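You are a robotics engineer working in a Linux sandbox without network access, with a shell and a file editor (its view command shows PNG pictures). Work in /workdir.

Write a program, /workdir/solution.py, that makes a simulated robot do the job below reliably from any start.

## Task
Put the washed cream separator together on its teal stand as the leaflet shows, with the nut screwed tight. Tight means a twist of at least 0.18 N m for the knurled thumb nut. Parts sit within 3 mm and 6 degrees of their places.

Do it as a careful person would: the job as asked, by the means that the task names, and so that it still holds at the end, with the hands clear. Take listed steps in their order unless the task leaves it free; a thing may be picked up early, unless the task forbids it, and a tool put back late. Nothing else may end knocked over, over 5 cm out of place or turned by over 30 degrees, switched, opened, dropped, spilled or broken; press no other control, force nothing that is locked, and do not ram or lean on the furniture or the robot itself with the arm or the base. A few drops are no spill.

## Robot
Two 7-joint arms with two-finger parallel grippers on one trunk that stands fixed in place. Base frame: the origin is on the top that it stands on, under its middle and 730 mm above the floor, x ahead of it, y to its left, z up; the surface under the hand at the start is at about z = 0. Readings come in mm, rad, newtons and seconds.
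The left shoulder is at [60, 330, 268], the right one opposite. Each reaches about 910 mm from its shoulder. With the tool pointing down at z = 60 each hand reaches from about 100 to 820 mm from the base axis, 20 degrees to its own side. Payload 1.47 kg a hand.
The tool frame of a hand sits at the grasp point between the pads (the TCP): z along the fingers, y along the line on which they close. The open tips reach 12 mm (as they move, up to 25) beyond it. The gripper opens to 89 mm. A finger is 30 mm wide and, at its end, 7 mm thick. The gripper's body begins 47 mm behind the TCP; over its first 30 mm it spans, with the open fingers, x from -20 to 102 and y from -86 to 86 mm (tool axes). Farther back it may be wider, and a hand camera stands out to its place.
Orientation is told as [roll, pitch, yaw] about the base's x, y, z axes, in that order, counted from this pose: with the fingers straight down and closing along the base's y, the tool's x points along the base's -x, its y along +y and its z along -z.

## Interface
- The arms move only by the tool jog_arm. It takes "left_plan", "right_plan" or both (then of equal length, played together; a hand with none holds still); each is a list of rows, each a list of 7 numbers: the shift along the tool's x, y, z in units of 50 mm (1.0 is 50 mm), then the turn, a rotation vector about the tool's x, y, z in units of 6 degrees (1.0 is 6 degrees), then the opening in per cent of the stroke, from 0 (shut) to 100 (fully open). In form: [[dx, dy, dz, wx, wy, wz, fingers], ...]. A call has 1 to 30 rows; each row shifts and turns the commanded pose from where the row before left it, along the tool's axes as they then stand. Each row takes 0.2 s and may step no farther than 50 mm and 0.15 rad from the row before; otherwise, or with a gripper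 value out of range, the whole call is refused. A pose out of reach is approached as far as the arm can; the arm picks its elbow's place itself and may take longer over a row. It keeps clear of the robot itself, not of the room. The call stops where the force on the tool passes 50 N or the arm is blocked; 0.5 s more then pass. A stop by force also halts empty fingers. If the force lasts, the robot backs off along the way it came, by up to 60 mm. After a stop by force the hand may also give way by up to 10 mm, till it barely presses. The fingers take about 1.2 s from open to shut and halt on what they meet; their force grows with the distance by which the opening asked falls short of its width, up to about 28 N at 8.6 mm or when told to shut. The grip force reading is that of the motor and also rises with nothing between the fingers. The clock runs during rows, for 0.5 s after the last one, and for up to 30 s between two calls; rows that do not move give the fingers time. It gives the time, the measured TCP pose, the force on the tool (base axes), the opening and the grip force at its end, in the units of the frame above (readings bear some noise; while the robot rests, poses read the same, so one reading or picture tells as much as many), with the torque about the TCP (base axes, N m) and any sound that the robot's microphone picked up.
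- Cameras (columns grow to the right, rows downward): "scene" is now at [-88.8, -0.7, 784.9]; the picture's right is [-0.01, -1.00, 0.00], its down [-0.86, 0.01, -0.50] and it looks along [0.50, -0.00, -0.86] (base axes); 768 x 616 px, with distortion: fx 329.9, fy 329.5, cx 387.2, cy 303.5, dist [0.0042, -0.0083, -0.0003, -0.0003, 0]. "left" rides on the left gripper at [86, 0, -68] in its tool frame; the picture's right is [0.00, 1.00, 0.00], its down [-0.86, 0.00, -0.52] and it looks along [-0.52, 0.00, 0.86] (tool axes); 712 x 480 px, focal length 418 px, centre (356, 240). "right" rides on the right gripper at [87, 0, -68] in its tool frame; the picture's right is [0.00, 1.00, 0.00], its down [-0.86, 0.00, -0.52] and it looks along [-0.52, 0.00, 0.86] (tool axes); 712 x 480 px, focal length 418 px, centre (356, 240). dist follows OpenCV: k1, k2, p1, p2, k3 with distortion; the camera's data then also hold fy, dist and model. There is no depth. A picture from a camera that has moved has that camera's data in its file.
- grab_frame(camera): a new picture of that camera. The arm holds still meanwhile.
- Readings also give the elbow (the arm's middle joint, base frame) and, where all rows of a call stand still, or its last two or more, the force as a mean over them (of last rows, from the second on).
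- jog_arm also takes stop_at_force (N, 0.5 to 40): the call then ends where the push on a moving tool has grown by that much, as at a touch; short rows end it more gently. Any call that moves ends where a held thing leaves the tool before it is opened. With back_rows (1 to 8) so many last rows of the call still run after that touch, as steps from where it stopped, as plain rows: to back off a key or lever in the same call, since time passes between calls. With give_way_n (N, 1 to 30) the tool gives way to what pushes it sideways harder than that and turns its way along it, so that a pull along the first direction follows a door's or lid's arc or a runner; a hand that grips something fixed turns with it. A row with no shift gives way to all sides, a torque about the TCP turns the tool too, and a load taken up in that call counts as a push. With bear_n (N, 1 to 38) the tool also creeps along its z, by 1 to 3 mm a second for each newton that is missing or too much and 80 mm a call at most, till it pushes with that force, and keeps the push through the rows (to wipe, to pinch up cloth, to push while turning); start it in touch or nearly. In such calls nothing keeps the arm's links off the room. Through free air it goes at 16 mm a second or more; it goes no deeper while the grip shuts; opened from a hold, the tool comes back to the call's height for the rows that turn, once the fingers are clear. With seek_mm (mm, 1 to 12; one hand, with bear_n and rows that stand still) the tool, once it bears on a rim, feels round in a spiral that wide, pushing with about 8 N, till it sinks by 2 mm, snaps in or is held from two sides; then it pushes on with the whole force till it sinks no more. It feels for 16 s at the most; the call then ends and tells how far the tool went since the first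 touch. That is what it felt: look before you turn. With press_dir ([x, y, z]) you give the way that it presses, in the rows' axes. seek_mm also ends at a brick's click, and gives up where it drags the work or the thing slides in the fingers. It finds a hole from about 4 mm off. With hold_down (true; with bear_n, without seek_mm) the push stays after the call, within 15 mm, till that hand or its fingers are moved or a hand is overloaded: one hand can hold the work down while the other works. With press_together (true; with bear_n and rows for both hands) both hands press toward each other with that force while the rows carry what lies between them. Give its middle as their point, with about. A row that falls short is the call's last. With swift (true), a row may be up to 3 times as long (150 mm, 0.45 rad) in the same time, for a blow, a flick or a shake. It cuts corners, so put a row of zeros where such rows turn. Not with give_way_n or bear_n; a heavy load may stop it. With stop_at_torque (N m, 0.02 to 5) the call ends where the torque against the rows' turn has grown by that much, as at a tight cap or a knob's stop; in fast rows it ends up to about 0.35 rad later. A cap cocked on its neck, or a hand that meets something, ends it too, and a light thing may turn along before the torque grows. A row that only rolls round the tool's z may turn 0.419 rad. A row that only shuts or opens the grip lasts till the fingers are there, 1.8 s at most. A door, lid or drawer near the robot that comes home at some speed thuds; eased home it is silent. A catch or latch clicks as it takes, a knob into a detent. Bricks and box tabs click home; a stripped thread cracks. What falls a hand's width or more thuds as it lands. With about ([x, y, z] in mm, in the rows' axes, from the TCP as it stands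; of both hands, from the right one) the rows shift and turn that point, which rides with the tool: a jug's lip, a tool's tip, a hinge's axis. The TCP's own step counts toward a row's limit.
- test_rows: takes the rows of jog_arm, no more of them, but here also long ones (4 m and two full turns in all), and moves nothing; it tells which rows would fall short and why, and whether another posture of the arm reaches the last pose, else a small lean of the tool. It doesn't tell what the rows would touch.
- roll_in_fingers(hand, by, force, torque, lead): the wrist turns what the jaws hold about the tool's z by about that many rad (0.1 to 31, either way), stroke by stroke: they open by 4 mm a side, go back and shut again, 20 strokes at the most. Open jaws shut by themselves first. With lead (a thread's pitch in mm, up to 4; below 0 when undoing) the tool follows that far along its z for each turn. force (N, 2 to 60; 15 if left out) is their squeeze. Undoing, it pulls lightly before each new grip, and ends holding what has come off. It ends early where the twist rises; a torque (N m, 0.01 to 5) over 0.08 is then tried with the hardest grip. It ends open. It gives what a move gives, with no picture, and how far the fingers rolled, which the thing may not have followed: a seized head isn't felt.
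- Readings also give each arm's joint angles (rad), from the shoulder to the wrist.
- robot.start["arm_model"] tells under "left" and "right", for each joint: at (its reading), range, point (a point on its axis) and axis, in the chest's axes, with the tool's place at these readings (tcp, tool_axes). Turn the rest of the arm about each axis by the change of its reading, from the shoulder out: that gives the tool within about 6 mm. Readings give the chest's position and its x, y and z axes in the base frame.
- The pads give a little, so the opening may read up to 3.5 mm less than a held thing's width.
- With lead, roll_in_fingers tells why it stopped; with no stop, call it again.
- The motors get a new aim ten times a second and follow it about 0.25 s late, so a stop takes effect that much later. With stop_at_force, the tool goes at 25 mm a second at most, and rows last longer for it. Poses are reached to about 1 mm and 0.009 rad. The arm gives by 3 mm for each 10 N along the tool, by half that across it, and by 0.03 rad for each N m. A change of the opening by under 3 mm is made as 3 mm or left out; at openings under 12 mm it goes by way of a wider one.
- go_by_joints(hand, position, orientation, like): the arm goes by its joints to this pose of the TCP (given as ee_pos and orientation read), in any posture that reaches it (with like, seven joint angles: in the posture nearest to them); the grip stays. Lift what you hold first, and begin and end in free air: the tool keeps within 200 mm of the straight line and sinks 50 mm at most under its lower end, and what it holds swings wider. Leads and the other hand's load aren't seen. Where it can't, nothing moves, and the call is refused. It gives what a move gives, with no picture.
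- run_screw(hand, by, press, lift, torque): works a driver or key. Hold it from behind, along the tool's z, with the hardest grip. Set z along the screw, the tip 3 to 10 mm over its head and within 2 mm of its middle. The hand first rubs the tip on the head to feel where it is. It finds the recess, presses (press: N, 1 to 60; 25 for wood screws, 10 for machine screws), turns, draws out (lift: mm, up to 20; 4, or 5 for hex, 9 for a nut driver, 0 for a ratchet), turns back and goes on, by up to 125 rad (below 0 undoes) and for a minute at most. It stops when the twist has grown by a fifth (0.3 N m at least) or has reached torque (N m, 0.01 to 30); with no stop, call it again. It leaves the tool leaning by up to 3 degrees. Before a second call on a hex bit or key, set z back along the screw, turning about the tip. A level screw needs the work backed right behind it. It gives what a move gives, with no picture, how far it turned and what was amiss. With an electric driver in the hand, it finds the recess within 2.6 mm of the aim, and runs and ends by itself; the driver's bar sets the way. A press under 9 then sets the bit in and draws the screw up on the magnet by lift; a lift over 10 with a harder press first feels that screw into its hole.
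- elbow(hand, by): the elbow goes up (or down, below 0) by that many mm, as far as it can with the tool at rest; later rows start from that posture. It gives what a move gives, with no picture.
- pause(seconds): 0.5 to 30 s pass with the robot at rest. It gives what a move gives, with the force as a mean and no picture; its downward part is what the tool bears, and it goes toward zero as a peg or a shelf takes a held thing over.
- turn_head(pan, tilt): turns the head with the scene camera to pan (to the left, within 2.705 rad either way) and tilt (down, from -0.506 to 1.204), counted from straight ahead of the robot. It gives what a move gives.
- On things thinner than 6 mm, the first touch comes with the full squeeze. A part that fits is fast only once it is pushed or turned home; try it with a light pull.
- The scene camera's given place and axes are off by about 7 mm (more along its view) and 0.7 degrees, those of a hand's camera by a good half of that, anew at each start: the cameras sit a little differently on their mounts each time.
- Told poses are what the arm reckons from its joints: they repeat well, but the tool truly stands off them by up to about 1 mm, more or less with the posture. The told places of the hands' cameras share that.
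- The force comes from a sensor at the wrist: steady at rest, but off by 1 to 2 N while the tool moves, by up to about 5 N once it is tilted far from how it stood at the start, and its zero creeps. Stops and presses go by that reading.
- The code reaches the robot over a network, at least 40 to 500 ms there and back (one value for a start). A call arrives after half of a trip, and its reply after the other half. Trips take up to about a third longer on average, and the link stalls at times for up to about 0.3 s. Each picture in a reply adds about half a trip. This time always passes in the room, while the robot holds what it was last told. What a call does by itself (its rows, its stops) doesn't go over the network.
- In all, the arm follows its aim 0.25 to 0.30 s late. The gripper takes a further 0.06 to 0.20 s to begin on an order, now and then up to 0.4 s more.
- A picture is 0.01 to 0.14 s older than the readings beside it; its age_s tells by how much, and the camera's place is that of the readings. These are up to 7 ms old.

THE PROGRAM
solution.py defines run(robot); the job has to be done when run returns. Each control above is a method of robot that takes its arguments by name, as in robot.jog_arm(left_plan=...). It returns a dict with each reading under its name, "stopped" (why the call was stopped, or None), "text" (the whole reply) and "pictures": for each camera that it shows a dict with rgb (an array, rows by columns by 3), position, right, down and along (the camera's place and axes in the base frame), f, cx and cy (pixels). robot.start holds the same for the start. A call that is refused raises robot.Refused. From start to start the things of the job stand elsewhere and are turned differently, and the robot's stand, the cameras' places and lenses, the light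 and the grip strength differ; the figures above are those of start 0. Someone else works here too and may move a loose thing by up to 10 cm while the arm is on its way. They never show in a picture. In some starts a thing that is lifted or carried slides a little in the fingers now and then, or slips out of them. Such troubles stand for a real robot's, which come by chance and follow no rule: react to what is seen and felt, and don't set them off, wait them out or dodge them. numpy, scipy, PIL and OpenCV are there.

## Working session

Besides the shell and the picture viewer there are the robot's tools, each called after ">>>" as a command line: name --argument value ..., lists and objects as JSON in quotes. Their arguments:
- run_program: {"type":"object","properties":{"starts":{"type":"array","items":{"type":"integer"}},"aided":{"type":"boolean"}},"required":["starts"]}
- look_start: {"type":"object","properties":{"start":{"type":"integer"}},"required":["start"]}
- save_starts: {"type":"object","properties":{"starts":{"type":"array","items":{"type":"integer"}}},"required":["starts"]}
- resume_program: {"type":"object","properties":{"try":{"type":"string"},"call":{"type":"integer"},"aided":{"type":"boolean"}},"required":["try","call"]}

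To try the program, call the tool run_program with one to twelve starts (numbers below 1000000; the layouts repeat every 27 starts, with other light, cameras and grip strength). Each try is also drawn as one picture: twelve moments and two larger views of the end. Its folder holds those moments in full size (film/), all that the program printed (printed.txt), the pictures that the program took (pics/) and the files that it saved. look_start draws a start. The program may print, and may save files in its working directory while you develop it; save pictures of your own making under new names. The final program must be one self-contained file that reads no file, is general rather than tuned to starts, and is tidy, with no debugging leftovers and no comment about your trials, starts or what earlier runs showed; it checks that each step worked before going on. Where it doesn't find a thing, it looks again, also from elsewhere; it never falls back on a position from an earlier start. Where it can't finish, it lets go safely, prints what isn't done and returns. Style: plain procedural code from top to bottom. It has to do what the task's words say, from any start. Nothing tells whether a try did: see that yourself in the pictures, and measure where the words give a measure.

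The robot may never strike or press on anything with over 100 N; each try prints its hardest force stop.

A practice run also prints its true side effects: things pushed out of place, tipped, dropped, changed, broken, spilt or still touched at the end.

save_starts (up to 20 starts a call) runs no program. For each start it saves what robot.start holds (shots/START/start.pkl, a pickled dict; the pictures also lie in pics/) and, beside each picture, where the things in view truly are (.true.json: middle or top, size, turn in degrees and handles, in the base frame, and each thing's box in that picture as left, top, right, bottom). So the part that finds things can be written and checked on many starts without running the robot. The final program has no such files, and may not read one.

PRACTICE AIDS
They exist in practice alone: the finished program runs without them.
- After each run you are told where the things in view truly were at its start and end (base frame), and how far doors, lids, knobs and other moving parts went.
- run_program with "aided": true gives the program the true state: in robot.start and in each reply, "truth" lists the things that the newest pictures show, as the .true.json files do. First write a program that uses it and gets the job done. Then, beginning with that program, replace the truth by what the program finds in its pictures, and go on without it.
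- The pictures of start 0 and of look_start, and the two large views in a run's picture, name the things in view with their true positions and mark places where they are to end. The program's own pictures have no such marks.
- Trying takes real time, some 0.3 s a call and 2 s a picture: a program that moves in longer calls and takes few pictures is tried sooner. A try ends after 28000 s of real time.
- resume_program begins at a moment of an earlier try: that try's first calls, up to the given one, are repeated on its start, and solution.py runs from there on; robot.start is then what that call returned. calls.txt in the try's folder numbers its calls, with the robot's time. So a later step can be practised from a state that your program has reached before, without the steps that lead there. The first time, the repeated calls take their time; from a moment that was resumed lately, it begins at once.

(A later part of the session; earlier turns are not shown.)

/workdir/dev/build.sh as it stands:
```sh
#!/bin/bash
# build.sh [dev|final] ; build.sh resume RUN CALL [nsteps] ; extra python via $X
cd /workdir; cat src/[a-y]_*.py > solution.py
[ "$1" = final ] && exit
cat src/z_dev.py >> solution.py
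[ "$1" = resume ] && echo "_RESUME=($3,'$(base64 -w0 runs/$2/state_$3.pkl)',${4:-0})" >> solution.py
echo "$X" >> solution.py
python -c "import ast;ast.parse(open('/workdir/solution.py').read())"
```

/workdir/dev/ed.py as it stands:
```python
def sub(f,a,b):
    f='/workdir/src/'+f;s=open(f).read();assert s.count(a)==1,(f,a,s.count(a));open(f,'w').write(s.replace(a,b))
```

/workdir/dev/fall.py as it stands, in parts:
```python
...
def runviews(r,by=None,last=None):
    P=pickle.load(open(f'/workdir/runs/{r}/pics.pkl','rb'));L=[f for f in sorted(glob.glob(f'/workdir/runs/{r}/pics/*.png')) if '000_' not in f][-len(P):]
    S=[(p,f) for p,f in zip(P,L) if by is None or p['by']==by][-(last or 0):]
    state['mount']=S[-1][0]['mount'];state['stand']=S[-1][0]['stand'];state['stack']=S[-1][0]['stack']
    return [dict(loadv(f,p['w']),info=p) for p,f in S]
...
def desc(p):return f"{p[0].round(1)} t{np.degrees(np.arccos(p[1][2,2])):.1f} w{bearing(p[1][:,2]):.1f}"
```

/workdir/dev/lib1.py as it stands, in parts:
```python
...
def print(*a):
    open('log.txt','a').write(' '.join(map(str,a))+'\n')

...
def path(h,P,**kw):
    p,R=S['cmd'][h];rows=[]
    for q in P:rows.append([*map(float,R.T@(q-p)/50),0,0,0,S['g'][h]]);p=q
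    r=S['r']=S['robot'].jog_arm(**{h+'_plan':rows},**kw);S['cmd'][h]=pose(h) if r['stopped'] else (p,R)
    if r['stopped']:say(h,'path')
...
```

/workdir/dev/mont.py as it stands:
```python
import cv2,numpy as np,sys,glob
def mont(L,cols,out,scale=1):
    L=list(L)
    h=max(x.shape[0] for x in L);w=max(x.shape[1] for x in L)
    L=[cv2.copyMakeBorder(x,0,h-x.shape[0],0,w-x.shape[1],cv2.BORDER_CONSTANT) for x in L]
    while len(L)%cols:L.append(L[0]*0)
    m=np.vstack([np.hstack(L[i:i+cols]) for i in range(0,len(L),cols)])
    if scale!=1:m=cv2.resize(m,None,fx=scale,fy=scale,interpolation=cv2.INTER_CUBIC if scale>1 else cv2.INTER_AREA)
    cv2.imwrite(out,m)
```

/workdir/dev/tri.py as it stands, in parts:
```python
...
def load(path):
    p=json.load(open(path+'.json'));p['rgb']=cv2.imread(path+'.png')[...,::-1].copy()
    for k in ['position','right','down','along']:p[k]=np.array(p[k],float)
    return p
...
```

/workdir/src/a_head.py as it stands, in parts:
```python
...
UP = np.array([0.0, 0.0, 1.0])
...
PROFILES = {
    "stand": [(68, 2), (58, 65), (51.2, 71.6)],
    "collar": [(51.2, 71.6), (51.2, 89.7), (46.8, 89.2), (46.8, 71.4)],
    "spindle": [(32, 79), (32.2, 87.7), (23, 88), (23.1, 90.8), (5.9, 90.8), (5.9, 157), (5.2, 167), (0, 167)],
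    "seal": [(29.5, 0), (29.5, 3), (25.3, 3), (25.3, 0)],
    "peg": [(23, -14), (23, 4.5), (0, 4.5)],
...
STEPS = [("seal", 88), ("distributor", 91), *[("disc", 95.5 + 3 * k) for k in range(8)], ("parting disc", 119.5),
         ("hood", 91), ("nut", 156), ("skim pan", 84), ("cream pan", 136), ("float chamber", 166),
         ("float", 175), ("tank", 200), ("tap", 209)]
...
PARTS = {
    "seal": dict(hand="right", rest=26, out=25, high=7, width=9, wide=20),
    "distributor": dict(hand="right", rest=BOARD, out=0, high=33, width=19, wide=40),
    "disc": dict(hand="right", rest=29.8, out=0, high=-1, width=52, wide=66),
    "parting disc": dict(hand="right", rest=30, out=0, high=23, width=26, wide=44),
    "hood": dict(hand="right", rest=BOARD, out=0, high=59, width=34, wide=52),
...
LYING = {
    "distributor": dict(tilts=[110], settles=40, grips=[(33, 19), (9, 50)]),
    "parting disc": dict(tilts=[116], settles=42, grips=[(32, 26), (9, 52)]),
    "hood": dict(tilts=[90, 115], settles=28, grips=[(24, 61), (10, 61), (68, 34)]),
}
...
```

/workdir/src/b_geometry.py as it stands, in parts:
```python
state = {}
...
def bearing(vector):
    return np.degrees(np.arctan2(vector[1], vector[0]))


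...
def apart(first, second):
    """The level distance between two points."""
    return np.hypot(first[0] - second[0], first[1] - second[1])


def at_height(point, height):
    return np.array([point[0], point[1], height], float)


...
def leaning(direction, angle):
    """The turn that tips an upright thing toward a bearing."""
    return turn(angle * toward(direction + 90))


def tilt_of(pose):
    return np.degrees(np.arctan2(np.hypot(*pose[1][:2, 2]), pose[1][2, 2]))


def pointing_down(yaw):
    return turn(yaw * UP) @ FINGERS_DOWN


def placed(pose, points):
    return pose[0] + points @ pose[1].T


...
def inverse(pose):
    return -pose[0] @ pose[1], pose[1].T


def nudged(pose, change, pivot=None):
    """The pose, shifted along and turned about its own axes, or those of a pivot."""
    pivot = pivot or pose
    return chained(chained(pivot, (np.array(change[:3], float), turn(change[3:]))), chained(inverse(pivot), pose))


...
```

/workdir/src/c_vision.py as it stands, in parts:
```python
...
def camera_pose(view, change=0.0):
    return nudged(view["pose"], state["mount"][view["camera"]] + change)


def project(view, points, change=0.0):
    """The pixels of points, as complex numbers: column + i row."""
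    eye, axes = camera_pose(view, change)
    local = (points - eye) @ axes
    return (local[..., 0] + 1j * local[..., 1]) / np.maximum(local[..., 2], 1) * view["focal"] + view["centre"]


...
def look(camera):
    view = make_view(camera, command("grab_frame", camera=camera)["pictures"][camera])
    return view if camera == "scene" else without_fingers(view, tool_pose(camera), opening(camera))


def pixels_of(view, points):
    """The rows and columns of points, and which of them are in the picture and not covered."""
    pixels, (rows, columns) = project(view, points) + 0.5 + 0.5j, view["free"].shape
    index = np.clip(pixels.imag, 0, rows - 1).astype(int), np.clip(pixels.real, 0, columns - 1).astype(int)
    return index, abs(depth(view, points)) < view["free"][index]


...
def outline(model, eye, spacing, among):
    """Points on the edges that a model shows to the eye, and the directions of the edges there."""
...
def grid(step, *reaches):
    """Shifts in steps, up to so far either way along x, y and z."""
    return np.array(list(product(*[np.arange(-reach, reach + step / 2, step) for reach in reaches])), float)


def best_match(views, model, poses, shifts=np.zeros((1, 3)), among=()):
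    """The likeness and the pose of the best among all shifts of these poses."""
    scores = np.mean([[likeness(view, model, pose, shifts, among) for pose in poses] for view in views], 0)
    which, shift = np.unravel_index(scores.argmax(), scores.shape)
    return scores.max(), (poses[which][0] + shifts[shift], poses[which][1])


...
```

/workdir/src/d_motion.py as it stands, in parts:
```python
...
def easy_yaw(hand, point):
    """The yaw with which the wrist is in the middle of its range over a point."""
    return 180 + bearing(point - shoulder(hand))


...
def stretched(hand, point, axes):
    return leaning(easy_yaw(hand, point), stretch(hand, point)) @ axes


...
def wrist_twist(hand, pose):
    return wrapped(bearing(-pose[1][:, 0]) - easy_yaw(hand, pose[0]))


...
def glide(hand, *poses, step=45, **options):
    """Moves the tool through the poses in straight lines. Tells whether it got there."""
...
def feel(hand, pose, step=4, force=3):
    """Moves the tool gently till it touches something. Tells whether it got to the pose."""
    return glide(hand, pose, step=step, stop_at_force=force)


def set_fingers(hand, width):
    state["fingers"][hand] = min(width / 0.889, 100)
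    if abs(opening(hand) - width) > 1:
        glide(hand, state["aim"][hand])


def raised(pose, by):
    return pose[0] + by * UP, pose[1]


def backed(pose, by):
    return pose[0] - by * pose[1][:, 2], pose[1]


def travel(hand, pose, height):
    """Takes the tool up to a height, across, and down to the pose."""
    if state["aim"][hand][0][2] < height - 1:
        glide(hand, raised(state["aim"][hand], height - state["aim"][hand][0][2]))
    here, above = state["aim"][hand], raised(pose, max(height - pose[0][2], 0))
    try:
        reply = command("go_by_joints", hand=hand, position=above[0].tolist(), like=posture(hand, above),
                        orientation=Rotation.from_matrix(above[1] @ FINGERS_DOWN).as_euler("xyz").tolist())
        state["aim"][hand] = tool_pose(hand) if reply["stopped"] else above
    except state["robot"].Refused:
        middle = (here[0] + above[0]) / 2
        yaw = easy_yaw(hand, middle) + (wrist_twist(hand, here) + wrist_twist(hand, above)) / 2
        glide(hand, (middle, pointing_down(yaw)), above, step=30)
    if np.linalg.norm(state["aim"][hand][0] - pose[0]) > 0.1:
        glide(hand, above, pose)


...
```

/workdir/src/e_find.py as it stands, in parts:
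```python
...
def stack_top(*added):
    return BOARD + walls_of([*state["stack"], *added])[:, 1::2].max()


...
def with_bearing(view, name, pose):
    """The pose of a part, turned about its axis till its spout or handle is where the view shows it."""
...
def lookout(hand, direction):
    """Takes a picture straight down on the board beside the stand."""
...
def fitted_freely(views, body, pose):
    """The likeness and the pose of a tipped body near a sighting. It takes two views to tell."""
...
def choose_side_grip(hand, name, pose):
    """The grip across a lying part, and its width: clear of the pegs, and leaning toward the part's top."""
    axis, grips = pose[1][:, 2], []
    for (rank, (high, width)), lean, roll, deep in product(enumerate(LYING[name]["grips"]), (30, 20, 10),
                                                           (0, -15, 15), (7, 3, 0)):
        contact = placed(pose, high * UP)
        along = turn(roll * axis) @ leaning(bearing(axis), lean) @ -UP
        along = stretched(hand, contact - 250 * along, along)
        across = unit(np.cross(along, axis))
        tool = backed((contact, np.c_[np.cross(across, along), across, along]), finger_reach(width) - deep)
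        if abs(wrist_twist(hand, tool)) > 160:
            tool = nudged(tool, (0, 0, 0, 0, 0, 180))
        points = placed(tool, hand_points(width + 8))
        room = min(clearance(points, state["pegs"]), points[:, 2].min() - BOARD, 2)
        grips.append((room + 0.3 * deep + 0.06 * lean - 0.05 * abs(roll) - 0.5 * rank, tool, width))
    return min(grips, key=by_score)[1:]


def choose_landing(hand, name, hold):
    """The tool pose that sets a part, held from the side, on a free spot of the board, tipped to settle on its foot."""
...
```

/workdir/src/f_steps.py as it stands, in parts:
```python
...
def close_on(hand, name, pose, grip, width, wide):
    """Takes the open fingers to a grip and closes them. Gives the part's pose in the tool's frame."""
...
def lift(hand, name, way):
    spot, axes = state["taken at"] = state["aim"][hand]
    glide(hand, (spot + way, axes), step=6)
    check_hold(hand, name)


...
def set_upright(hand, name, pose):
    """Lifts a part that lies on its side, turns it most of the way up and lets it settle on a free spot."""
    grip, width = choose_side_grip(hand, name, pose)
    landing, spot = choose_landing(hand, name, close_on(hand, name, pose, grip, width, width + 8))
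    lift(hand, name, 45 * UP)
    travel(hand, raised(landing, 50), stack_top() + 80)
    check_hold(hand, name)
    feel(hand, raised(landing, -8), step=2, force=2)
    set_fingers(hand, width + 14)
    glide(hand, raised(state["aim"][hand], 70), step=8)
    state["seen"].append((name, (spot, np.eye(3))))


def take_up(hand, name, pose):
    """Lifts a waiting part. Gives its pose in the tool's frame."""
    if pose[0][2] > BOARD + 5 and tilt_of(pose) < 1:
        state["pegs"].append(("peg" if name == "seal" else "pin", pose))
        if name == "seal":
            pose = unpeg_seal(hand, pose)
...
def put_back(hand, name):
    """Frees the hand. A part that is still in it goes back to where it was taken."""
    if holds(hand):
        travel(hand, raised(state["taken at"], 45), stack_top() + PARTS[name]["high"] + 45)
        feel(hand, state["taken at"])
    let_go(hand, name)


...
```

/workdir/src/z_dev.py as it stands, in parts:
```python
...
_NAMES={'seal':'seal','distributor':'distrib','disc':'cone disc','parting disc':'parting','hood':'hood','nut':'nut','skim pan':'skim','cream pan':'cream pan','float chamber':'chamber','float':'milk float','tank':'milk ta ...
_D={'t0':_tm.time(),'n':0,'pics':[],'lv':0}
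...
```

View /workdir/runs/050_start90/film.png

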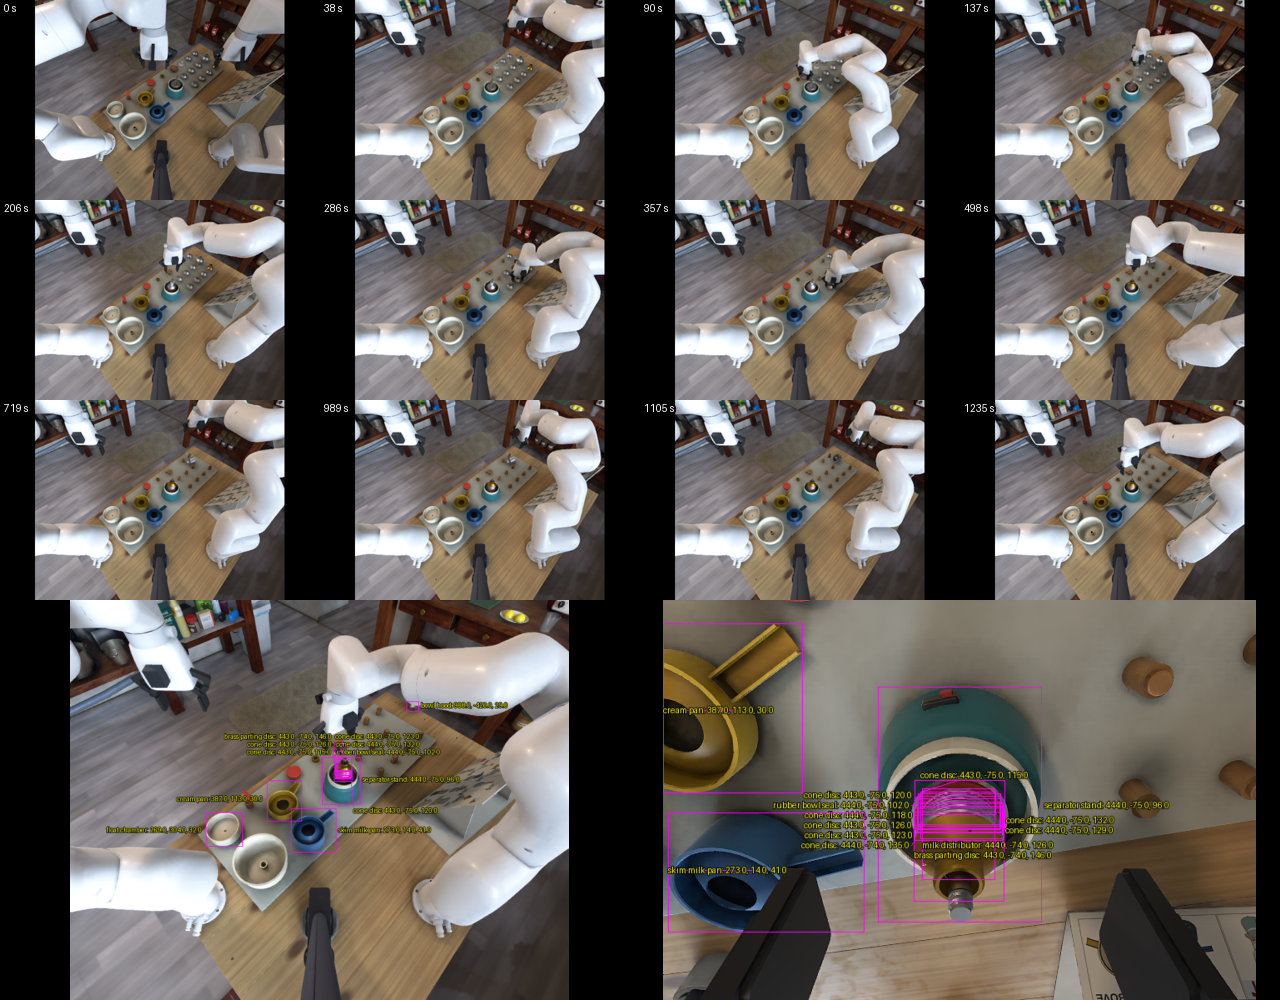

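```bash
cd /workdir && awk '$2>=445' runs/050_start90/log.txt | grep -v '^[fv] ' | grep -v '^m.*w 88' | awk '{k=$0; sub(/^= [0-9]+/,"=",k); if(k!=p)print; p=k}' | cut -c1-150 | head -90; ls runs/050_start90/pics | head -60 | tr '\n' ' '
```

```text
= 446 hood [764, -256, 41] z[-11, 93] t115 y-147 stand [444, -75, 96] z[12, 179] t0 y136
x 446 find_fallen <765.5 -284.3 54.1 t65.4 y-169.9>
x 446 choose_side_grip [<760.3 -256.5 55.9 t30.3 y-85.8> 61]
m 447 jog_ <762.8 -239.2 162.0 t10.7 y-172.8> w 68.80 0.10 F [-0.1, 1.0, 0.0]
m 448 jog_ <762.7 -239.2 223.9 t10.7 y-172.8> w 68.80 0.20 F [-0.7, 0.9, -0.3]
m 449 go_b <746.2 -230.5 223.3 t30.2 y-86.0> w 68.80 0.10 F [-0.1, 1.3, -0.2]
m 450 jog_ <746.6 -229.7 108.5 t30.2 y-86.0> w 68.80 0.20 F [-0.2, 0.9, -0.1]
m 451 jog_ <745.7 -229.9 107.4 t30.3 y-86.0> w 68.80 0.00 F [0.2, 1.1, -0.3]
t 452 jog_ <759.5 -252.9 64.4 t30.3 y-86.1> w 68.40 0.10 F [1.4, 1.5, 0.3] stopped in row 16 (right hand): TOUCH
m 453 jog_ <757.6 -251.6 64.8 t30.3 y-86.0> w 68.80 0.10 F [-0.3, 1.3, 0.0]
m 454 jog_ <757.9 -251.6 65.1 t30.3 y-86.0> w 77.50 0.10 F [0.3, 1.4, -0.2]
m 455 jog_ <757.6 -252.1 90.5 t30.2 y-86.0> w 77.90 0.20 F [-0.3, 1.0, -0.1]
! 455 put_back
m 456 jog_ <757.4 -251.6 233.4 t30.2 y-85.9> w 77.90 0.10 F [-0.2, 1.6, -0.2]
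m 457 go_b <609.3 -312.0 339.4 t24.2 y-178.1> w 77.90 0.10 F [0.1, 1.3, 0.2]
= 459 hood [771, -254, 41] z[-11, 93] t116 y-151 stand [444, -75, 96] z[12, 179] t0 y136
x 490 find_fallen <775.9 -281.7 54.6 t64.1 y-164.4>
x 490 choose_side_grip [<767.9 -254.5 55.8 t31.3 y-79.3> 61]
m 491 jog_ <766.1 -238.3 161.8 t12.2 y-172.7> w 68.80 0.00 F [-0.2, 1.2, -0.4]
m 492 jog_ <765.7 -238.0 224.2 t12.2 y-172.6> w 68.80 0.00 F [0.0, 0.8, -0.5]
m 493 go_b <751.5 -227.1 223.8 t31.3 y-79.1> w 68.80 0.10 F [0.2, 1.1, -0.2]
m 494 jog_ <751.3 -228.4 107.9 t31.4 y-79.3> w 68.80 0.00 F [-0.1, 1.3, -0.3]
m 495 jog_ <751.3 -228.2 106.9 t31.4 y-79.3> w 68.80 0.10 F [0.1, 1.2, -0.4]
m 496 jog_ <767.7 -254.6 55.2 t31.4 y-79.3> w 68.80 0.00 F [-0.1, 1.3, 0.2]
m 497 jog_ <767.5 -254.6 55.2 t31.4 y-79.3> w 60.80 27.20 F [-0.4, 1.3, 0.4]
x 497 choose_landing [<774.9 -332.0 55.3 t57.0 y142.3> [771.47, -328.69, 12.0]]
m 498 jog_ <767.8 -255.1 100.4 t31.4 y-79.3> w 60.80 27.30 F [0.0, 0.9, -1.0]
m 499 jog_ <768.3 -255.1 257.7 t31.4 y-79.2> w 60.80 27.30 F [0.2, 1.2, -0.7]
! 500 REFUSED go_by_joints it found no way there; nothing moved [774.85 -332.02 259.00]
! 501 jog_ <766.8 -266.5 257.7 t22.8 y-100.1> w 60.80 26.90 F [0.2, 1.2, -0.8] right hand out of reach, approached as far as the arm can: row 4 (row 4
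! 502 jog_ <775.0 -331.6 107.3 t57.0 y142.5> w 9.50 1.10 F [0.0, 1.2, -0.2] heard: thud stopped in row 21 (right hand): the held thing left the tool
m 503 jog_ <775.1 -331.8 107.7 t57.0 y142.5> w 42.90 0.00 F [0.1, 1.1, -0.3]
m 504 jog_ <775.1 -331.8 132.0 t56.9 y142.4> w 42.90 0.10 F [0.2, 1.6, -0.2]
! 504 put_back
m 505 jog_ <774.7 -332.0 233.6 t56.9 y142.5> w 42.90 0.00 F [0.4, 1.0, -0.3]
m 506 go_b <609.4 -311.3 340.5 t24.1 y-178.4> w 42.90 0.10 F [0.4, 1.5, -0.9]
= 508 hood [801, -320, 41] z[-8, 90] t116 y91 stand [444, -75, 96] z[12, 179] t0 y136
x 539 find_fallen <782.0 -296.0 54.5 t64.0 y-121.7>
x 539 choose_side_grip [<791.7 -317.8 56.3 t25.2 y120.1> 61]
m 540 jog_ <789.6 -330.8 159.5 t20.3 y180.0> w 68.80 0.10 F [0.3, 1.0, -0.8]
m 541 jog_ <788.9 -330.5 224.0 t20.2 y180.0> w 68.80 0.10 F [-0.1, 1.1, -1.3]
m 542 go_b <776.7 -338.5 224.4 t25.3 y120.1> w 68.80 0.00 F [0.0, 0.7, -0.5]
m 543 jog_ <776.6 -338.0 113.1 t25.3 y120.1> w 68.80 0.10 F [0.3, 1.3, -0.4]
m 544 jog_ <776.5 -338.0 111.3 t25.2 y120.0> w 68.80 0.10 F [0.4, 1.3, -0.5]
m 545 jog_ <791.4 -317.7 56.0 t25.2 y120.0> w 68.80 0.10 F [0.3, 1.3, -0.8]
m 546 jog_ <791.6 -317.9 56.8 t25.2 y120.0> w 60.80 27.80 F [0.3, 1.4, -0.3]
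x 546 choose_landing [<787.5 -336.7 58.4 t57.0 y142.3> [771.47, -328.69, 12.0]]
m 547 jog_ <791.7 -317.6 101.8 t25.2 y120.0> w 60.80 27.60 F [0.3, 1.0, -0.9]
! 548 jog_ <791.5 -318.1 255.8 t25.1 y119.9> w 0.00 1.40 F [0.4, 0.9, -0.5] heard: thud stopped in row 4 (right hand): the held thing left the tool
m 549 go_b <787.2 -336.9 258.8 t57.0 y142.1> w 0.00 20.50 F [0.3, 1.0, -0.6]
m 550 jog_ <787.4 -336.0 107.8 t57.0 y142.0> w 0.00 20.10 F [0.2, 1.1, -0.3]
m 551 jog_ <787.3 -336.2 107.9 t57.0 y142.0> w 42.60 0.00 F [0.2, 1.0, -0.8]
m 552 jog_ <787.2 -337.0 132.7 t57.0 y141.9> w 42.60 0.10 F [0.3, 0.9, -0.3]
! 552 put_back
m 553 jog_ <786.7 -336.0 233.4 t56.9 y142.0> w 42.60 0.10 F [-0.1, 1.0, -0.6]
m 554 go_b <609.4 -311.6 340.0 t23.9 y-178.3> w 42.60 0.00 F [0.2, 1.1, -0.2]
= 556 hood [908, -420, 29] z[-18, 76] t115 y-92 stand [444, -75, 96] z[12, 179] t0 y136
x 587 find_fallen None
= 590 hood [908, -420, 29] z[-18, 76] t115 y-92 stand [444, -75, 96] z[12, 179] t0 y136
s 590 update_stand True <442.9 -74.8 12.0 t0.0 y0.0> 0.58
* 590 inspect None 0.11
# 590 END left 2 clock 1234.90 wall 3169 cpu 1742
319_right.json 319_right.png 322_right.json 322_right.png 324_right.json 324_right.png 326_right.json 326_right.png 328_right.json 328_right.png 331_right.json 331_right.png 333_right.json 333_right.png 335_right.json 335_right.png 337_right.json 337_right.png 339_right.json 339_right.png 341_right.json 341_right.png 343_right.json 343_right.png 347_right.json 347_right.png 351_right.json 351_right.png 355_right.json 355_right.png 369_right.json 369_right.png 371_right.json 371_right.png 373_right.json 373_right.png 375_right.json 375_right.png 377_right.json 377_right.png 379_right.json 379_right.png 381_right.json 381_right.png 383_right.json 383_right.png 386_right.json 386_right.png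 388_right.json 388_right.png 390_right.json 390_right.png 394_right.json 394_right.png 398_right.json 398_right.png 402_right.json 402_right.png 415_right.json 415_right.png 
```

```bash
cd /workdir && cat dev/fall.py; cat dev/v.py | head -40
```

```text
exec(open('/workdir/dev/v.py').read())
import time
from scipy.ndimage import gaussian_filter
def runviews(r,by=None,last=None):
    P=pickle.load(open(f'/workdir/runs/{r}/pics.pkl','rb'));L=[f for f in sorted(glob.glob(f'/workdir/runs/{r}/pics/*.png')) if '000_' not in f][-len(P):]
    S=[(p,f) for p,f in zip(P,L) if by is None or p['by']==by][-(last or 0):]
    state['mount']=S[-1][0]['mount'];state['stand']=S[-1][0]['stand'];state['stack']=S[-1][0]['stack']
    return [dict(loadv(f,p['w']),info=p) for p,f in S]
def tipped(model, tilts, step):
    poses = []
    for tilt in tilts:
        for way in np.linspace(0, 360, int(360 * np.sin(np.radians(tilt)) / step) + 1, endpoint=False):
            points = rims(model) @ leaning(way, tilt).T
            poses.append((BOARD * UP - at_height(points.mean(0), points[:, 2].min()), leaning(way, tilt)))
    return poses
def desc(p):return f"{p[0].round(1)} t{np.degrees(np.arccos(p[1][2,2])):.1f} w{bearing(p[1][:,2]):.1f}"
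import numpy as np,cv2,json,glob,pickle,os,sys
sys.path.insert(0,'/workdir/dev')
from mont import mont
MARKS={};HUES={}
for f in sorted(glob.glob('/workdir/src/[a-y]_*.py')):exec(compile(open(f).read(),f,'exec'))
c=pickle.load(open('/workdir/dev/cal005.pkl','rb'))
state['mount']={'scene':np.zeros(6),'left':np.r_[c[:3],np.degrees(c[3:6]/100)],'right':np.r_[c[8:11],np.degrees(c[11:14]/100)]}
st0=pickle.load(open('/workdir/shots/0/start.pkl','rb'))
def cam_in_tool(st,h):
    p=st['pictures'][h];T=(np.array(st[h+'_ee_pos']),Rotation.from_euler('xyz',st[h+'_orientation']).as_matrix()@FINGERS_DOWN)
    return chained(inverse(T),(np.array(p['position']),Rotation.from_matrix([p['right'],p['down'],p['along']]).as_matrix().T))
def loadv(path,w=88.8,st=st0):
    path=path.replace('.png','');p=json.load(open(path+'.json'));p['rgb']=cv2.imread(path+'.png')[...,::-1]
    h=path.split('_')[-1];v=make_view('scene',p);v['camera']=h;v['raw']=p['rgb'];v['path']=path
    if h!='scene':v['tool']=chained(v['pose'],inverse(cam_in_tool(st,h)));v=without_fingers(v,v["tool"],w)
    return v
def draw(v,model,pose,size=400,marks=True,among=(),pad=1.25):
    P,T=outline(model,placed(inverse(pose),camera_pose(v)[0]),4,among);X=placed(pose,P);uv=project(v,X[pixels_of(v,X)[1]])
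    if not len(uv):return np.zeros((size,size,3),np.uint8)
    c=(uv.real.max()+uv.real.min())/2+1j*(uv.imag.max()+uv.imag.min())/2;s=size/max(np.ptp(uv.real),np.ptp(uv.imag),20)/pad
    im=cv2.warpAffine(np.ascontiguousarray(v['raw'][...,::-1]),np.array([[-s,0,size/2+s*c.real],[0,-s,size/2+s*c.imag]]),(size,size),flags=cv2.INTER_CUBIC)
    for u in (c-uv)*s+size/2*(1+1j):cv2.circle(im,(int(u.real*16),int(u.imag*16)),14,(255,0,255),-1,cv2.LINE_AA,4)
    return im
def P3(x,y,z,yaw=0):return np.array([x,y,z],float),turn(yaw*UP)
def ortho(v,pose,o,u,w,ru,rw,s=5):
    a=np.arange(ru[0],ru[1],1/s);b=np.arange(rw[1],rw[0],-1/s)
    X=placed(pose,np.array(o)+a[None,:,None]*np.array(u)+b[:,None,None]*np.array(w));uv=project(v,X)
    im=cv2.remap(np.ascontiguousarray(v['raw'][...,::-1]),np.float32(uv.real),np.float32(uv.imag),cv2.INTER_CUBIC)
    for x in range(int(np.ceil(ru[0]/10))*10,ru[1],10):cv2.line(im,(int((x-ru[0])*s),0),(int((x-ru[0])*s),8),(255,0,255));cv2.putText(im,str(x),(int((x-ru[0])*s)-8,20),0,.4,(255,0,255))
    for y in range(int(np.ceil(rw[0]/10))*10,rw[1],10):cv2.line(im,(0,int((rw[1]-y)*s)),(8,int((rw[1]-y)*s)),(255,0,255));cv2.putText(im,str(y),(10,int((rw[1]-y)*s)+4),0,.4,(255,0,255))
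    return im
def fitprofile(model,items,spread=(3,3,0,0,0,0),widths=(5,4,3,2,2,2),prior=2,among=(),kinds=None):
    # items: list of [views,pose]
    kinds=kinds or [k for k,_ in model];P0={k:np.array(PROFILES[k],float) for k in kinds}
    for w in widths:
        A=[];b=[];seg=[];n=0
        for k in kinds:
            pr=np.array(PROFILES[k],float)+[0,dict(model)[k]];seg+=[(n+i,pr[i],pr[i+1]) for i in range(len(pr)-1)];n+=len(pr)
        for it in items:
            it[1]=refined(it[0],model,it[1],spread,widths=(w,),among=among)
```

```bash
cd /workdir && rm -f dev/o.png && cat > dev/t.py <<'E'
exec(open('/workdir/dev/fall.py').read())
V=runviews('050_start90','find_fallen')[:3]
st=pickle.load(open('runs/050_start90/state_277.pkl','rb'))
print([ (n,p[0].round()) for n,p in st['pegs']])
pose=(np.array([764.8,-284.4,54.3]),leaning(93.7,114.5))
s,pose=fitted_freely(V,[('hood',0)],pose);print(s,desc(pose))
ims=[]
for v in V:
    im=np.ascontiguousarray(v['raw'][...,::-1])
    for n,p in st['pegs']+[('hood',pose)]:
        P,T=outline([(n,0)],placed(inverse(p),camera_pose(v)[0]),3,());X=placed(p,P);uv=project(v,X[pixels_of(v,X)[1]])
        for u in uv:cv2.circle(im,(int(u.real),int(u.imag)),1,(255,0,255),-1)
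    ims.append(im[40:440,130:580])
cv2.imwrite('dev/o.png',np.hstack(ims))
E
python dev/t.py
```

```text
[('peg', array([655., -70.,  26.])), ('pin', array([ 781., -192.,   30.])), ('pin', array([ 845., -253.,   30.])), ('pin', array([ 582., -145.,   30.])), ('pin', array([ 645., -206.,   30.])), ('pin', array([ 708., -267.,   30.])), ('pin', array([ 509., -220.,   30.])), ('pin', array([ 572., -282.,   30.])), ('pin', array([ 635., -343.,   30.])), ('pin', array([ 698., -404.,   30.]))]
0.6860344156411697 [ 764.8 -284.4   54.3] t114.6 w94.5
```

View /workdir/dev/o.png

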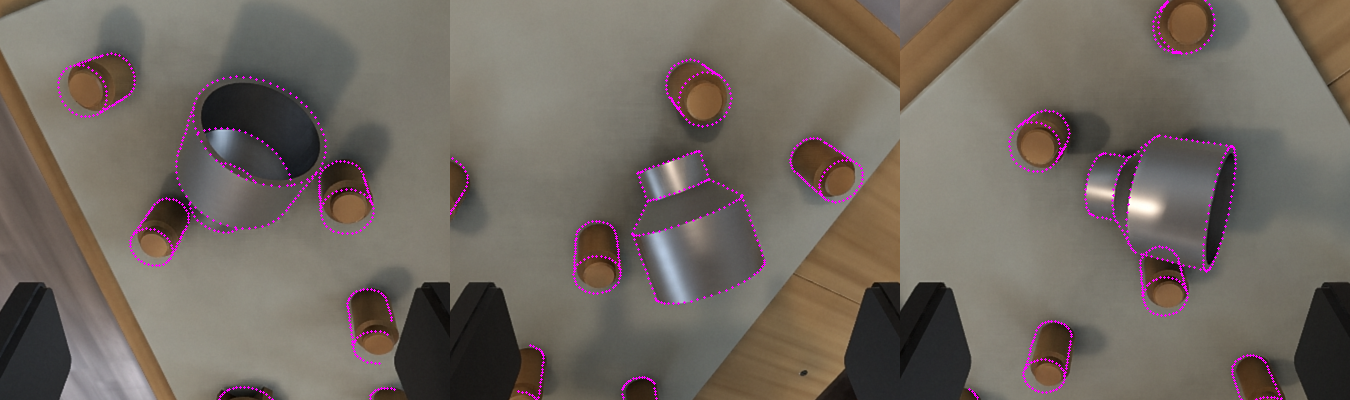

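```bash
cd /workdir && for d in runs/04[569]_* ; do awk -v d=${d#runs/} '/^#/{s=$3" "$4} /left the tool|thud/{print d, s, $2,$3,$4,$5,$6,$7, $10, $11, substr($0,index($0,"]")+1,70)}' $d/log.txt; done; echo; grep -h -A0 'take_hold\|measure_hold' runs/049_start90/log.txt | cut -c1-80 | paste - - | head -14
```

```text
046_start85 hood 91 273 jog_ <760.3 -313.9 277.8 t9.8 0.00 18.40  heard: thud stopped in row 4 (right hand): the held thing left the to
046_start89 nut 156 298 jog_ <555.2 27.6 71.7 t0.1 0.00 10.70  stopped in row 6 (right hand): the held thing left the tool
049_start90 hood 91 273 jog_ <768.7 -329.7 280.4 t11.7 0.00 17.20  heard: thud stopped in row 4 (right hand): the held thing left the to
049_start94 skim pan 350 jog_ <196.8 30.1 267.1 t0.2 0.00 22.40  stopped in row 4 (left hand): the held thing left the tool
049_start97 parting disc 254 go_b <590.3 -185.6 263.0 t0.9 0.00 22.60  heard: thud stopped (right hand): the held thing left the tool

* 46 take_hold <-0.4 25.0 24.2 t0.1 y159.9>	--
* 67 take_hold <-3.9 0.0 50.8 t6.3 y-160.0>	--
* 72 measure_hold <-3.9 -0.8 50.9 t7.0 y-160.0> 0.67	--
* 90 take_hold <0.2 0.0 13.1 t16.8 y-169.7>	--
* 95 measure_hold <0.2 -0.1 13.0 t17.2 y-169.7> 0.73	--
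* 110 take_hold <-0.2 0.0 13.5 t0.0 y-160.1>	--
* 115 measure_hold <-0.3 0.1 13.3 t0.3 y-160.1> 0.80	--
* 130 take_hold <-0.1 0.0 13.4 t0.2 y-179.9>	--
* 135 measure_hold <0.5 -0.1 13.4 t0.4 y-179.9> 0.76	--
* 150 take_hold <-0.1 0.0 14.0 t0.1 y-170.2>	--
* 155 measure_hold <-0.3 -0.4 13.9 t0.5 y-170.2> 0.85	--
* 170 take_hold <0.0 0.0 14.1 t0.2 y-170.2>	--
* 175 measure_hold <-0.1 0.1 13.9 t0.2 y-170.2> 0.80	--
* 190 take_hold <0.0 0.0 13.5 t0.2 y169.9>	--awk: fatal: cannot open file `runs/045_start1017/log.txt' for reading: No such file or directory
awk: fatal: cannot open file `runs/045_start2003/log.txt' for reading: No such file or directory
awk: fatal: cannot open file `runs/045_start3008/log.txt' for reading: No such file or directory
awk: fatal: cannot open file `runs/045_start4010/log.txt' for reading: No such file or directory
```

```bash
cd /workdir && cat > dev/t.py <<'E'
import sys;sys.path.insert(0,'dev')
from ed import sub
sub('d_motion.py','''def travel(hand, pose, height):
    """Takes the tool up to a height, across, and down to the pose."""
    if state["aim"][hand][0][2] < height - 1:
        glide(hand, raised(state["aim"][hand], height - state["aim"][hand][0][2]))
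    here, above = state["aim"][hand], raised(pose, max(height - pose[0][2], 0))
''','''def swing(hand, pose):
    """Takes the tool straight to a pose, turning the wrist the way that keeps it off its stop."""
    here = state["aim"][hand]
    middle = (here[0] + pose[0]) / 2
    yaw = easy_yaw(hand, middle) + (wrist_twist(hand, here) + wrist_twist(hand, pose)) / 2
    glide(hand, (middle, stretched(hand, middle, pointing_down(yaw))), pose, step=30)


def travel(hand, pose, height):
    """Takes the tool up to a height, across, and down to the pose."""
    if state["aim"][hand][0][2] < height - 1:
        glide(hand, raised(state["aim"][hand], height - state["aim"][hand][0][2]))
    above = raised(pose, max(height - pose[0][2], 0))
''')
sub('d_motion.py','''        middle = (here[0] + above[0]) / 2
        yaw = easy_yaw(hand, middle) + (wrist_twist(hand, here) + wrist_twist(hand, above)) / 2
        glide(hand, (middle, pointing_down(yaw)), above, step=30)
''','''        swing(hand, above)
''')
sub('f_steps.py','''    """Lifts a part that lies on its side, turns it most of the way up and lets it settle on a free spot."""
    grip, width = choose_side_grip(hand, name, pose)
    landing, spot = choose_landing(hand, name, close_on(hand, name, pose, grip, width, width + 8))
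    lift(hand, name, 45 * UP)
    travel(hand, raised(landing, 50), stack_top() + 80)
    check_hold(hand, name)
''','''    """Lifts a part that lies on its side, turns it most of the way up and lets it settle on a free spot.

    If a peg keeps the fingers from getting round the part, they roll it away from that peg first.
    """
    grip, width = choose_side_grip(hand, name, pose)
    try:
        landing, spot = choose_landing(hand, name, close_on(hand, name, pose, grip, width, width + 8))
    except RuntimeError:
        peg = min((place[0] for _, place in state["pegs"]), key=lambda place: apart(place, grip[0]))
        away = np.sign((grip[0] - peg) @ grip[1][:, 1])
        feel(hand, nudged(state["aim"][hand], (0, 18 * away, 0, 0, 0, 0)), step=2)
        raise
    height = np.clip(apart(grip[0], landing[0]), 115, stack_top() + 80)
    lift(hand, name, (height - grip[0][2]) * UP)
    swing(hand, raised(landing, height - landing[0][2]))
    check_hold(hand, name)
''')
sub('e_find.py','(0, -15, 15), (7, 3, 0)):','(0, -15, 15), (16, 11, 7, 3)):')
E
cat dev/ed.py; python dev/t.py; cat > dev/x_fall.py <<'E'
# quick search: start from the true place, measure from close by
_locate=locate
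def _true(nm):
    for t in state['readings'].get('truth',[]):
        if _NAMES[nm] in t['name']:return t
def locate(hand,name):
    for way in(-40,-10,-70,30):
        lookout(hand,way);t=_true(name)
        if t:break
    if not t or t.get('tilt',0)<5:
        if t:state['seen']=[s for s in state['seen'] if s[0]!=name]+[(name,(at_height(t['centre'],t['foot_top_z'][0]),np.eye(3)))]
        return _locate(hand,name)
    state['seen']=[s for s in state['seen'] if s[0]!=name]
    middle,close,body=np.array(t['centre'],float),[],[(name,0)]
    for twist in (-70, 70, 0):
        axes = stretched(hand, middle, pointing_down(easy_yaw(hand, middle) + twist))
        travel(hand, backed((middle + 25 * axes[:, 0], axes), 125), stack_top() + 45)
        close.append(look(hand))
    h=max(p[1] for p in PROFILES[name])/2
    P=[(middle-h*leaning(w,t['tilt'])[:,2],leaning(w,t['tilt'])) for w in range(0,360,6)]
    s,pose=fitted_freely(close,body,best_match(close,body,P,grid(2,2,2,2))[1])
    return with_bearing(close[-1],name,pose)
_check=check_hold
def check_hold(hand,name):
    look(hand);_check(hand,name)
E
X="_YAW=135.9
$(cat dev/x_fall.py)" dev/build.sh resume 049_start90 277 1
```

```text
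def sub(f,a,b):
    f='/workdir/src/'+f;s=open(f).read();assert s.count(a)==1,(f,a,s.count(a));open(f,'w').write(s.replace(a,b))
```

>>> resume_program --try "049_start90" --call 277 --aided true

```text
start 90: the program ran to its end; ended at 643 s after 85 calls; force stops 0; side effects: none; picture: runs/051_start90/film.png
truly, at the start (base frame, mm): separator stand middle [444.0, -75.0, 96.0], turned 136.0 degrees; rubber bowl seal middle [656.0, -72.0, 28.0], turned 136.0 degrees; milk distributor middle [719.0, -133.0, 35.0], turned 136.0 degrees; cone disc middle [782.0, -194.0, 36.0], turned 136.0 degrees; cone disc middle [846.0, -256.0, 36.0], turned 136.0 degrees; cone disc middle [583.0, -147.0, 36.0], turned 136.0 degrees; cone disc middle [646.0, -208.0, 36.0], turned 136.0 degrees; cone disc middle [709.0, -270.0, 36.0], turned 136.0 degrees; cone disc middle [510.0, -222.0, 36.0], turned 136.0 degrees; cone disc middle [573.0, -284.0, 36.0], turned 136.0 degrees; cone disc middle [636.0, -345.0, 36.0], turned 136.0 degrees; brass parting disc middle [699.0, -406.0, 44.0], turned 136.0 degrees; bowl hood middle [772.0, -331.0, 45.0], turned 136.0 degrees; skim milk pan middle [273.0, 14.0, 41.0], turned -44.0 degrees; cream pan middle [387.0, 113.0, 30.0], turned -24.0 degrees; float chamber middle [269.0, 304.0, 32.0], turned 136.0 degrees
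truly, at the end (base frame, mm): separator stand middle [444.0, -75.0, 96.0], turned 136.0 degrees; bowl hood middle [445.0, -75.0, 136.0], turned 39.0 degrees; skim milk pan middle [273.0, 14.0, 41.0], turned -44.0 degrees; cream pan middle [387.0, 113.0, 30.0], turned -24.0 degrees; float chamber middle [269.0, 304.0, 32.0], turned 136.0 degrees; milk float middle [509.0, 99.0, 20.0], turned 136.0 degrees; milk tank middle [154.0, 165.0, 53.0], turned 136.0 degrees; tank stopper middle [358.0, 231.0, 58.0], turned -134.0 degrees; knurled thumb nut middle [577.0, 19.0, 18.0], turned 136.0 degrees; separator board middle [475.0, -43.0, 24.0], turned 136.0 degrees
Trying again: the fingers met something on the way to the hood.
Trying again: the hood lay on its side and had to be set up first.
```

```bash
cd /workdir && cat > dev/lg.sh <<'E'
#!/bin/bash
# compact log of newest (or given) run: lg.sh [dir] [from] [n]
d=${1:-$(ls -td /workdir/runs/*|head -1)}; [ -d "$d" ] || d=/workdir/runs/$1
awk -v f=${2:-0} '$2>=f' $d/log.txt | grep -v '^[vs] ' | grep -v '^m.*w 88' | awk '{k=$0; sub(/^= [0-9]+/,"=",k); if(k!=p)print; p=k}' | sed 's/ stand \[.*//; s/ F \[[^]]*\]//' | cut -c1-140 | head -${3:-70}
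E
chmod +x dev/lg.sh; dev/lg.sh
```

```text
# 277 hood 91 clock 502.50 wall 1 cpu 0
m 278 go_b <664.7 -260.1 340.1 t24.1 y-173.4> w 43.30 0.00
= 280 hood [763, -256, 41] z[-11, 93] t115 y-146
f 291 fitted_freely 0.65 <764.7 -284.3 54.3 t65.5 y-172.8>
x 291 choose_side_grip [<761.1 -258.7 52.9 t26.3 y-85.6> 61]
m 292 jog_ <764.8 -255.5 168.2 t10.7 y-174.2> w 68.80 0.10
m 293 jog_ <764.3 -255.5 224.2 t10.7 y-174.1> w 68.80 0.10
m 294 go_b <749.6 -234.4 223.3 t26.3 y-85.2> w 68.80 0.00
m 295 jog_ <749.1 -234.5 106.3 t26.3 y-85.4> w 68.80 0.00
m 296 jog_ <749.2 -234.5 106.8 t26.3 y-85.4> w 68.80 0.10
t 297 jog_ <759.9 -254.8 63.4 t26.3 y-85.4> w 68.80 0.10 stopped in row 16 (right hand): TOUCH
m 298 jog_ <758.5 -253.8 63.9 t26.3 y-85.4> w 68.80 0.10
m 299 jog_ <775.9 -251.2 67.2 t26.2 y-85.4> w 68.80 0.00
m 300 jog_ <776.0 -251.2 67.4 t26.2 y-85.4> w 77.90 0.10
m 301 jog_ <776.7 -251.3 92.1 t26.2 y-85.4> w 77.90 0.10
! 301 put_back
m 302 jog_ <776.1 -251.3 233.7 t26.3 y-85.4> w 77.90 0.20
m 303 go_b <664.9 -260.4 340.0 t24.2 y-173.5> w 77.90 0.10
= 305 hood [778, -253, 41] z[-7, 90] t115 y-153
f 316 fitted_freely 0.64 <786.7 -279.9 54.4 t65.5 y-153.9>
x 316 choose_side_grip [<782.4 -269.3 54.1 t32.3 y-72.8> 61]
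m 317 jog_ <771.5 -253.5 168.3 t14.2 y-173.8> w 68.80 0.00
m 318 jog_ <771.3 -253.5 222.8 t14.1 y-173.8> w 68.80 0.10
m 319 go_b <763.6 -243.1 224.3 t32.4 y-72.6> w 68.80 0.10
m 320 jog_ <764.3 -242.8 105.3 t32.4 y-72.8> w 68.80 0.10
m 321 jog_ <763.3 -242.9 104.7 t32.4 y-72.8> w 68.80 0.00
m 322 jog_ <782.2 -269.6 53.2 t32.4 y-72.8> w 68.80 0.10
m 323 jog_ <782.2 -269.3 53.5 t32.4 y-72.8> w 59.70 27.60
= 324 hood [778, -253, 41] z[-7, 89] t114 y-153
x 324 choose_landing [<773.5 -334.6 37.7 t55.4 y142.3> [771.47, -328.69, 12.0]]
m 325 jog_ <782.5 -268.3 114.2 t32.3 y-72.8> w 59.70 27.40
= 326 hood [778, -252, 102] z[53, 150] t114 y-153
m 327 jog_ <773.3 -334.1 114.3 t55.6 y142.3> w 59.70 27.00
= 328 hood [785, -343, 131] z[86, 176] t27 y42
m 329 jog_ <773.0 -334.3 55.8 t55.5 y142.5> w 59.70 26.80
t 330 jog_ <772.5 -333.6 43.1 t55.3 y142.5> w 59.70 26.80 stopped in row 9 (right hand): TOUCH
m 331 jog_ <772.8 -333.6 43.3 t55.2 y142.2> w 74.50 0.00
m 332 jog_ <773.0 -334.1 113.0 t55.3 y142.1> w 74.50 0.10
m 333 jog_ <773.1 -334.2 113.2 t55.3 y142.1> w 83.60 0.00
m 334 jog_ <772.9 -334.2 138.6 t55.3 y142.1> w 83.60 0.00
! 334 put_back
m 335 jog_ <773.4 -334.5 233.6 t55.2 y142.2> w 83.60 0.20
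m 336 go_b <665.1 -260.6 339.9 t24.0 y-173.3> w 83.60 0.00
= 338 hood [766, -332, 45] z[12, 77] t0 y40
* 341 close_look <765.2 -331.2 12.0 t0.0 y0.0>
m 342 jog_ <749.2 -332.1 161.8 t10.3 y180.0> w 51.70 0.00
m 343 jog_ <751.4 -331.1 147.3 t10.3 y180.0> w 51.70 0.10
m 344 jog_ <762.2 -331.2 86.9 t10.3 y-180.0> w 51.70 0.00
m 345 jog_ <762.3 -331.2 87.2 t10.3 y180.0> w 33.10 27.40
= 346 hood [766, -332, 45] z[12, 77] t0 y40
* 346 take_hold <-10.6 0.0 74.5 t10.3 y180.0>
m 347 jog_ <762.8 -331.0 119.0 t10.3 y180.0> w 33.10 27.60
= 348 hood [766, -332, 76] z[44, 109] t0 y40
m 349 jog_ <762.4 -331.4 276.2 t10.1 y-179.9> w 33.10 27.80
m 350 go_b <440.0 -73.9 279.0 t10.4 y179.7> w 33.10 27.60
m 351 jog_ <440.2 -74.3 266.2 t10.4 y179.7> w 33.10 27.90
= 352 hood [444, -74, 223] z[191, 256] t0 y40
* 353 measure_hold <-10.8 -0.6 74.6 t10.6 y179.9> 0.76
m 354 jog_ <440.1 -74.9 261.8 t10.4 y179.7> w 33.10 27.40
* 354 bring_over <439.7 -74.8 178.3 t10.6 y180.0>
m 355 jog_ <440.7 -75.1 179.4 t10.4 y179.7> w 33.10 28.40
t 356 jog_ <441.0 -74.8 178.9 t10.4 y179.7> w 33.10 28.00 stopped in row 3 (right hand): TOUCH
m 357 jog_ <441.0 -74.7 178.8 t10.4 y179.7> w 42.60 0.00
m 358 jog_ <440.6 -74.7 203.6 t10.4 y179.7> w 42.60 0.00
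m 359 jog_ <440.5 -75.2 223.8 t10.4 y179.8> w 42.60 0.00
m 360 go_b <487.8 -74.3 223.7 t0.2 y179.9> w 42.60 0.10
= 362 hood [445, -75, 136] z[103, 169] t0 y39
* 362 inspect <0.9 -0.0 0.0 t0.0 y0.0> 0.80
x 362 sits_right True
d 362 fit_part
```

```bash
cd /workdir; cat > dev/x_drop.py <<'E'
def assemble():
    name=_PART;hand=PARTS[name]['hand'];rng=np.random.default_rng(_SEED)
    state['steps']=[s for s in STEPS if s[0]==name][:1]+[s for s in state['steps'] if s[0]!=name]
    for cycle in range(_CYCLES):
        try:
            pose=locate(hand,name)
            if not pose: print('lost');break
            print(cycle,'call',_D['n'],pose[0].round(),'tilt',round(tilt_of(pose)),'way',round(bearing(pose[1][:,2])))
            if tilt_of(pose)>50 and name in LYING: set_upright(hand,name,pose); continue
            n=len(state['pegs']);take_up(hand,name,pose)
            here=state['aim'][hand];glide(hand,raised(here,40));here=state['aim'][hand]
            P=np.array([p[0] for _,p in state['pegs']+state['seen']]);c=P.mean(0)+(P[rng.integers(len(P))]-P.mean(0))*rng.uniform(0,.6)+rng.uniform(-25,25,3)
            w=rng.uniform(0,360);yaw=easy_yaw(hand,c)
            swing(hand,(at_height(c,here[0][2]),pointing_down(yaw)))
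            glide(hand,(at_height(c,_HIGH),leaning(w,rng.uniform(45,55))@pointing_down(yaw)))
            set_fingers(hand,70);glide(hand,raised(state['aim'][hand],60));glide(hand,(state['aim'][hand][0],pointing_down(yaw)))
        except RuntimeError as e: print('  ',e); put_back(hand,name)
E
X="_YAW=133.7;_PART='parting disc';_SEED=1;_CYCLES=14;_HIGH=105
$(cat dev/x_fall.py dev/x_drop.py)" dev/build.sh resume 049_start97 257
```

```text
(no output)
```

>>> resume_program --try "049_start97" --call 257 --aided true

```text
start 97: the program ran to its end; ended at 1085 s after 382 calls; force stops 0; side effects: none; picture: runs/052_start97/film.png
truly, at the start (base frame, mm): separator stand middle [457.0, -101.0, 96.0], turned 134.0 degrees; rubber bowl seal middle [669.0, -106.0, 28.0], turned 134.0 degrees; milk distributor middle [730.0, -170.0, 35.0], turned 134.0 degrees; cone disc middle [791.0, -233.0, 36.0], turned 134.0 degrees; cone disc middle [851.0, -297.0, 36.0], turned 134.0 degrees; cone disc middle [593.0, -179.0, 36.0], turned 134.0 degrees; cone disc middle [654.0, -242.0, 36.0], turned 134.0 degrees; cone disc middle [715.0, -306.0, 36.0], turned 134.0 degrees; cone disc middle [517.0, -251.0, 36.0], turned 134.0 degrees; cone disc middle [578.0, -315.0, 36.0], turned 134.0 degrees; cone disc middle [639.0, -378.0, 36.0], turned 134.0 degrees; brass parting disc middle [699.0, -442.0, 44.0], turned 134.0 degrees; bowl hood middle [775.0, -370.0, 45.0], turned 134.0 degrees; skim milk pan middle [290.0, -5.0, 41.0], turned -46.0 degrees; cream pan middle [408.0, 89.0, 30.0], turned -26.0 degrees; float chamber middle [297.0, 285.0, 32.0], turned 134.0 degrees
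truly, at the end (base frame, mm): separator stand middle [457.0, -101.0, 96.0], turned 134.0 degrees; rubber bowl seal middle [457.0, -101.0, 102.0], turned -162.0 degrees; milk distributor middle [457.0, -101.0, 126.0], turned 134.0 degrees; cone disc middle [457.0, -100.0, 135.0], turned 133.0 degrees; cone disc middle [458.0, -101.0, 115.0], turned 122.0 degrees; cone disc middle [458.0, -101.0, 117.0], turned 135.0 degrees; cone disc middle [457.0, -101.0, 123.0], turned 135.0 degrees; cone disc middle [457.0, -101.0, 126.0], turned 135.0 degrees; cone disc middle [457.0, -101.0, 129.0], turned 133.0 degrees; brass parting disc middle [862.0, -261.0, 29.0], turned -106.0 degrees; bowl hood middle [775.0, -370.0, 45.0], turned 134.0 degrees; skim milk pan middle [290.0, -5.0, 41.0], turned -46.0 degrees; cream pan middle [408.0, 89.0, 30.0], turned -26.0 degrees; float chamber middle [297.0, 285.0, 32.0], turned 134.0 degrees; milk float middle [528.0, 71.0, 20.0], turned 134.0 degrees; milk tank middle [177.0, 150.0, 53.0], turned 134.0 degrees
0 call 271 [ 554. -266.   35.] tilt 117 way 63
1 call 296 [ 779. -292.   12.] tilt 0 way 0
2 call 316 [ 592. -227.   12.] tilt 0 way 0
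3 call 345 [ 615. -320.   35.] tilt 115 way 37
4 call 376 [ 851. -256.   35.] tilt 117 way -42
   the fingers met something on the way to the parting disc
5 call 405 [ 852. -255.   36.] tilt 118 way -36
   the fingers met something on the way to the parting disc
6 call 435 [ 852. -255.   35.] tilt 118 way -34
   the fingers met something on the way to the parting disc
7 call 467 [ 852. -255.   35.] tilt 118 way -34
   the fingers met something on the way to the parting disc
8 call 493 [ 852. -255.   36.] tilt 118 way -34
   the fingers met something on the way to the parting disc
9 call 524 [ 852. -255.   36.] tilt 118 way -35
   the fingers met something on the way to the parting disc
10 call 550 [ 852. -255.   36.] tilt 118 way -35
   the fingers met something on the way to the parting disc
11 call 576 [ 852. -255.   35.] tilt 117 way -35
   the fingers met something on the way to the parting disc
12 call 602 [ 852. -255.   35.] tilt 118 way -34
   the fingers met something on the way to the parting disc
13 call 628 [ 852. -255.   36.] tilt 117 way -34
   the fingers met something on the way to the parting disc
```

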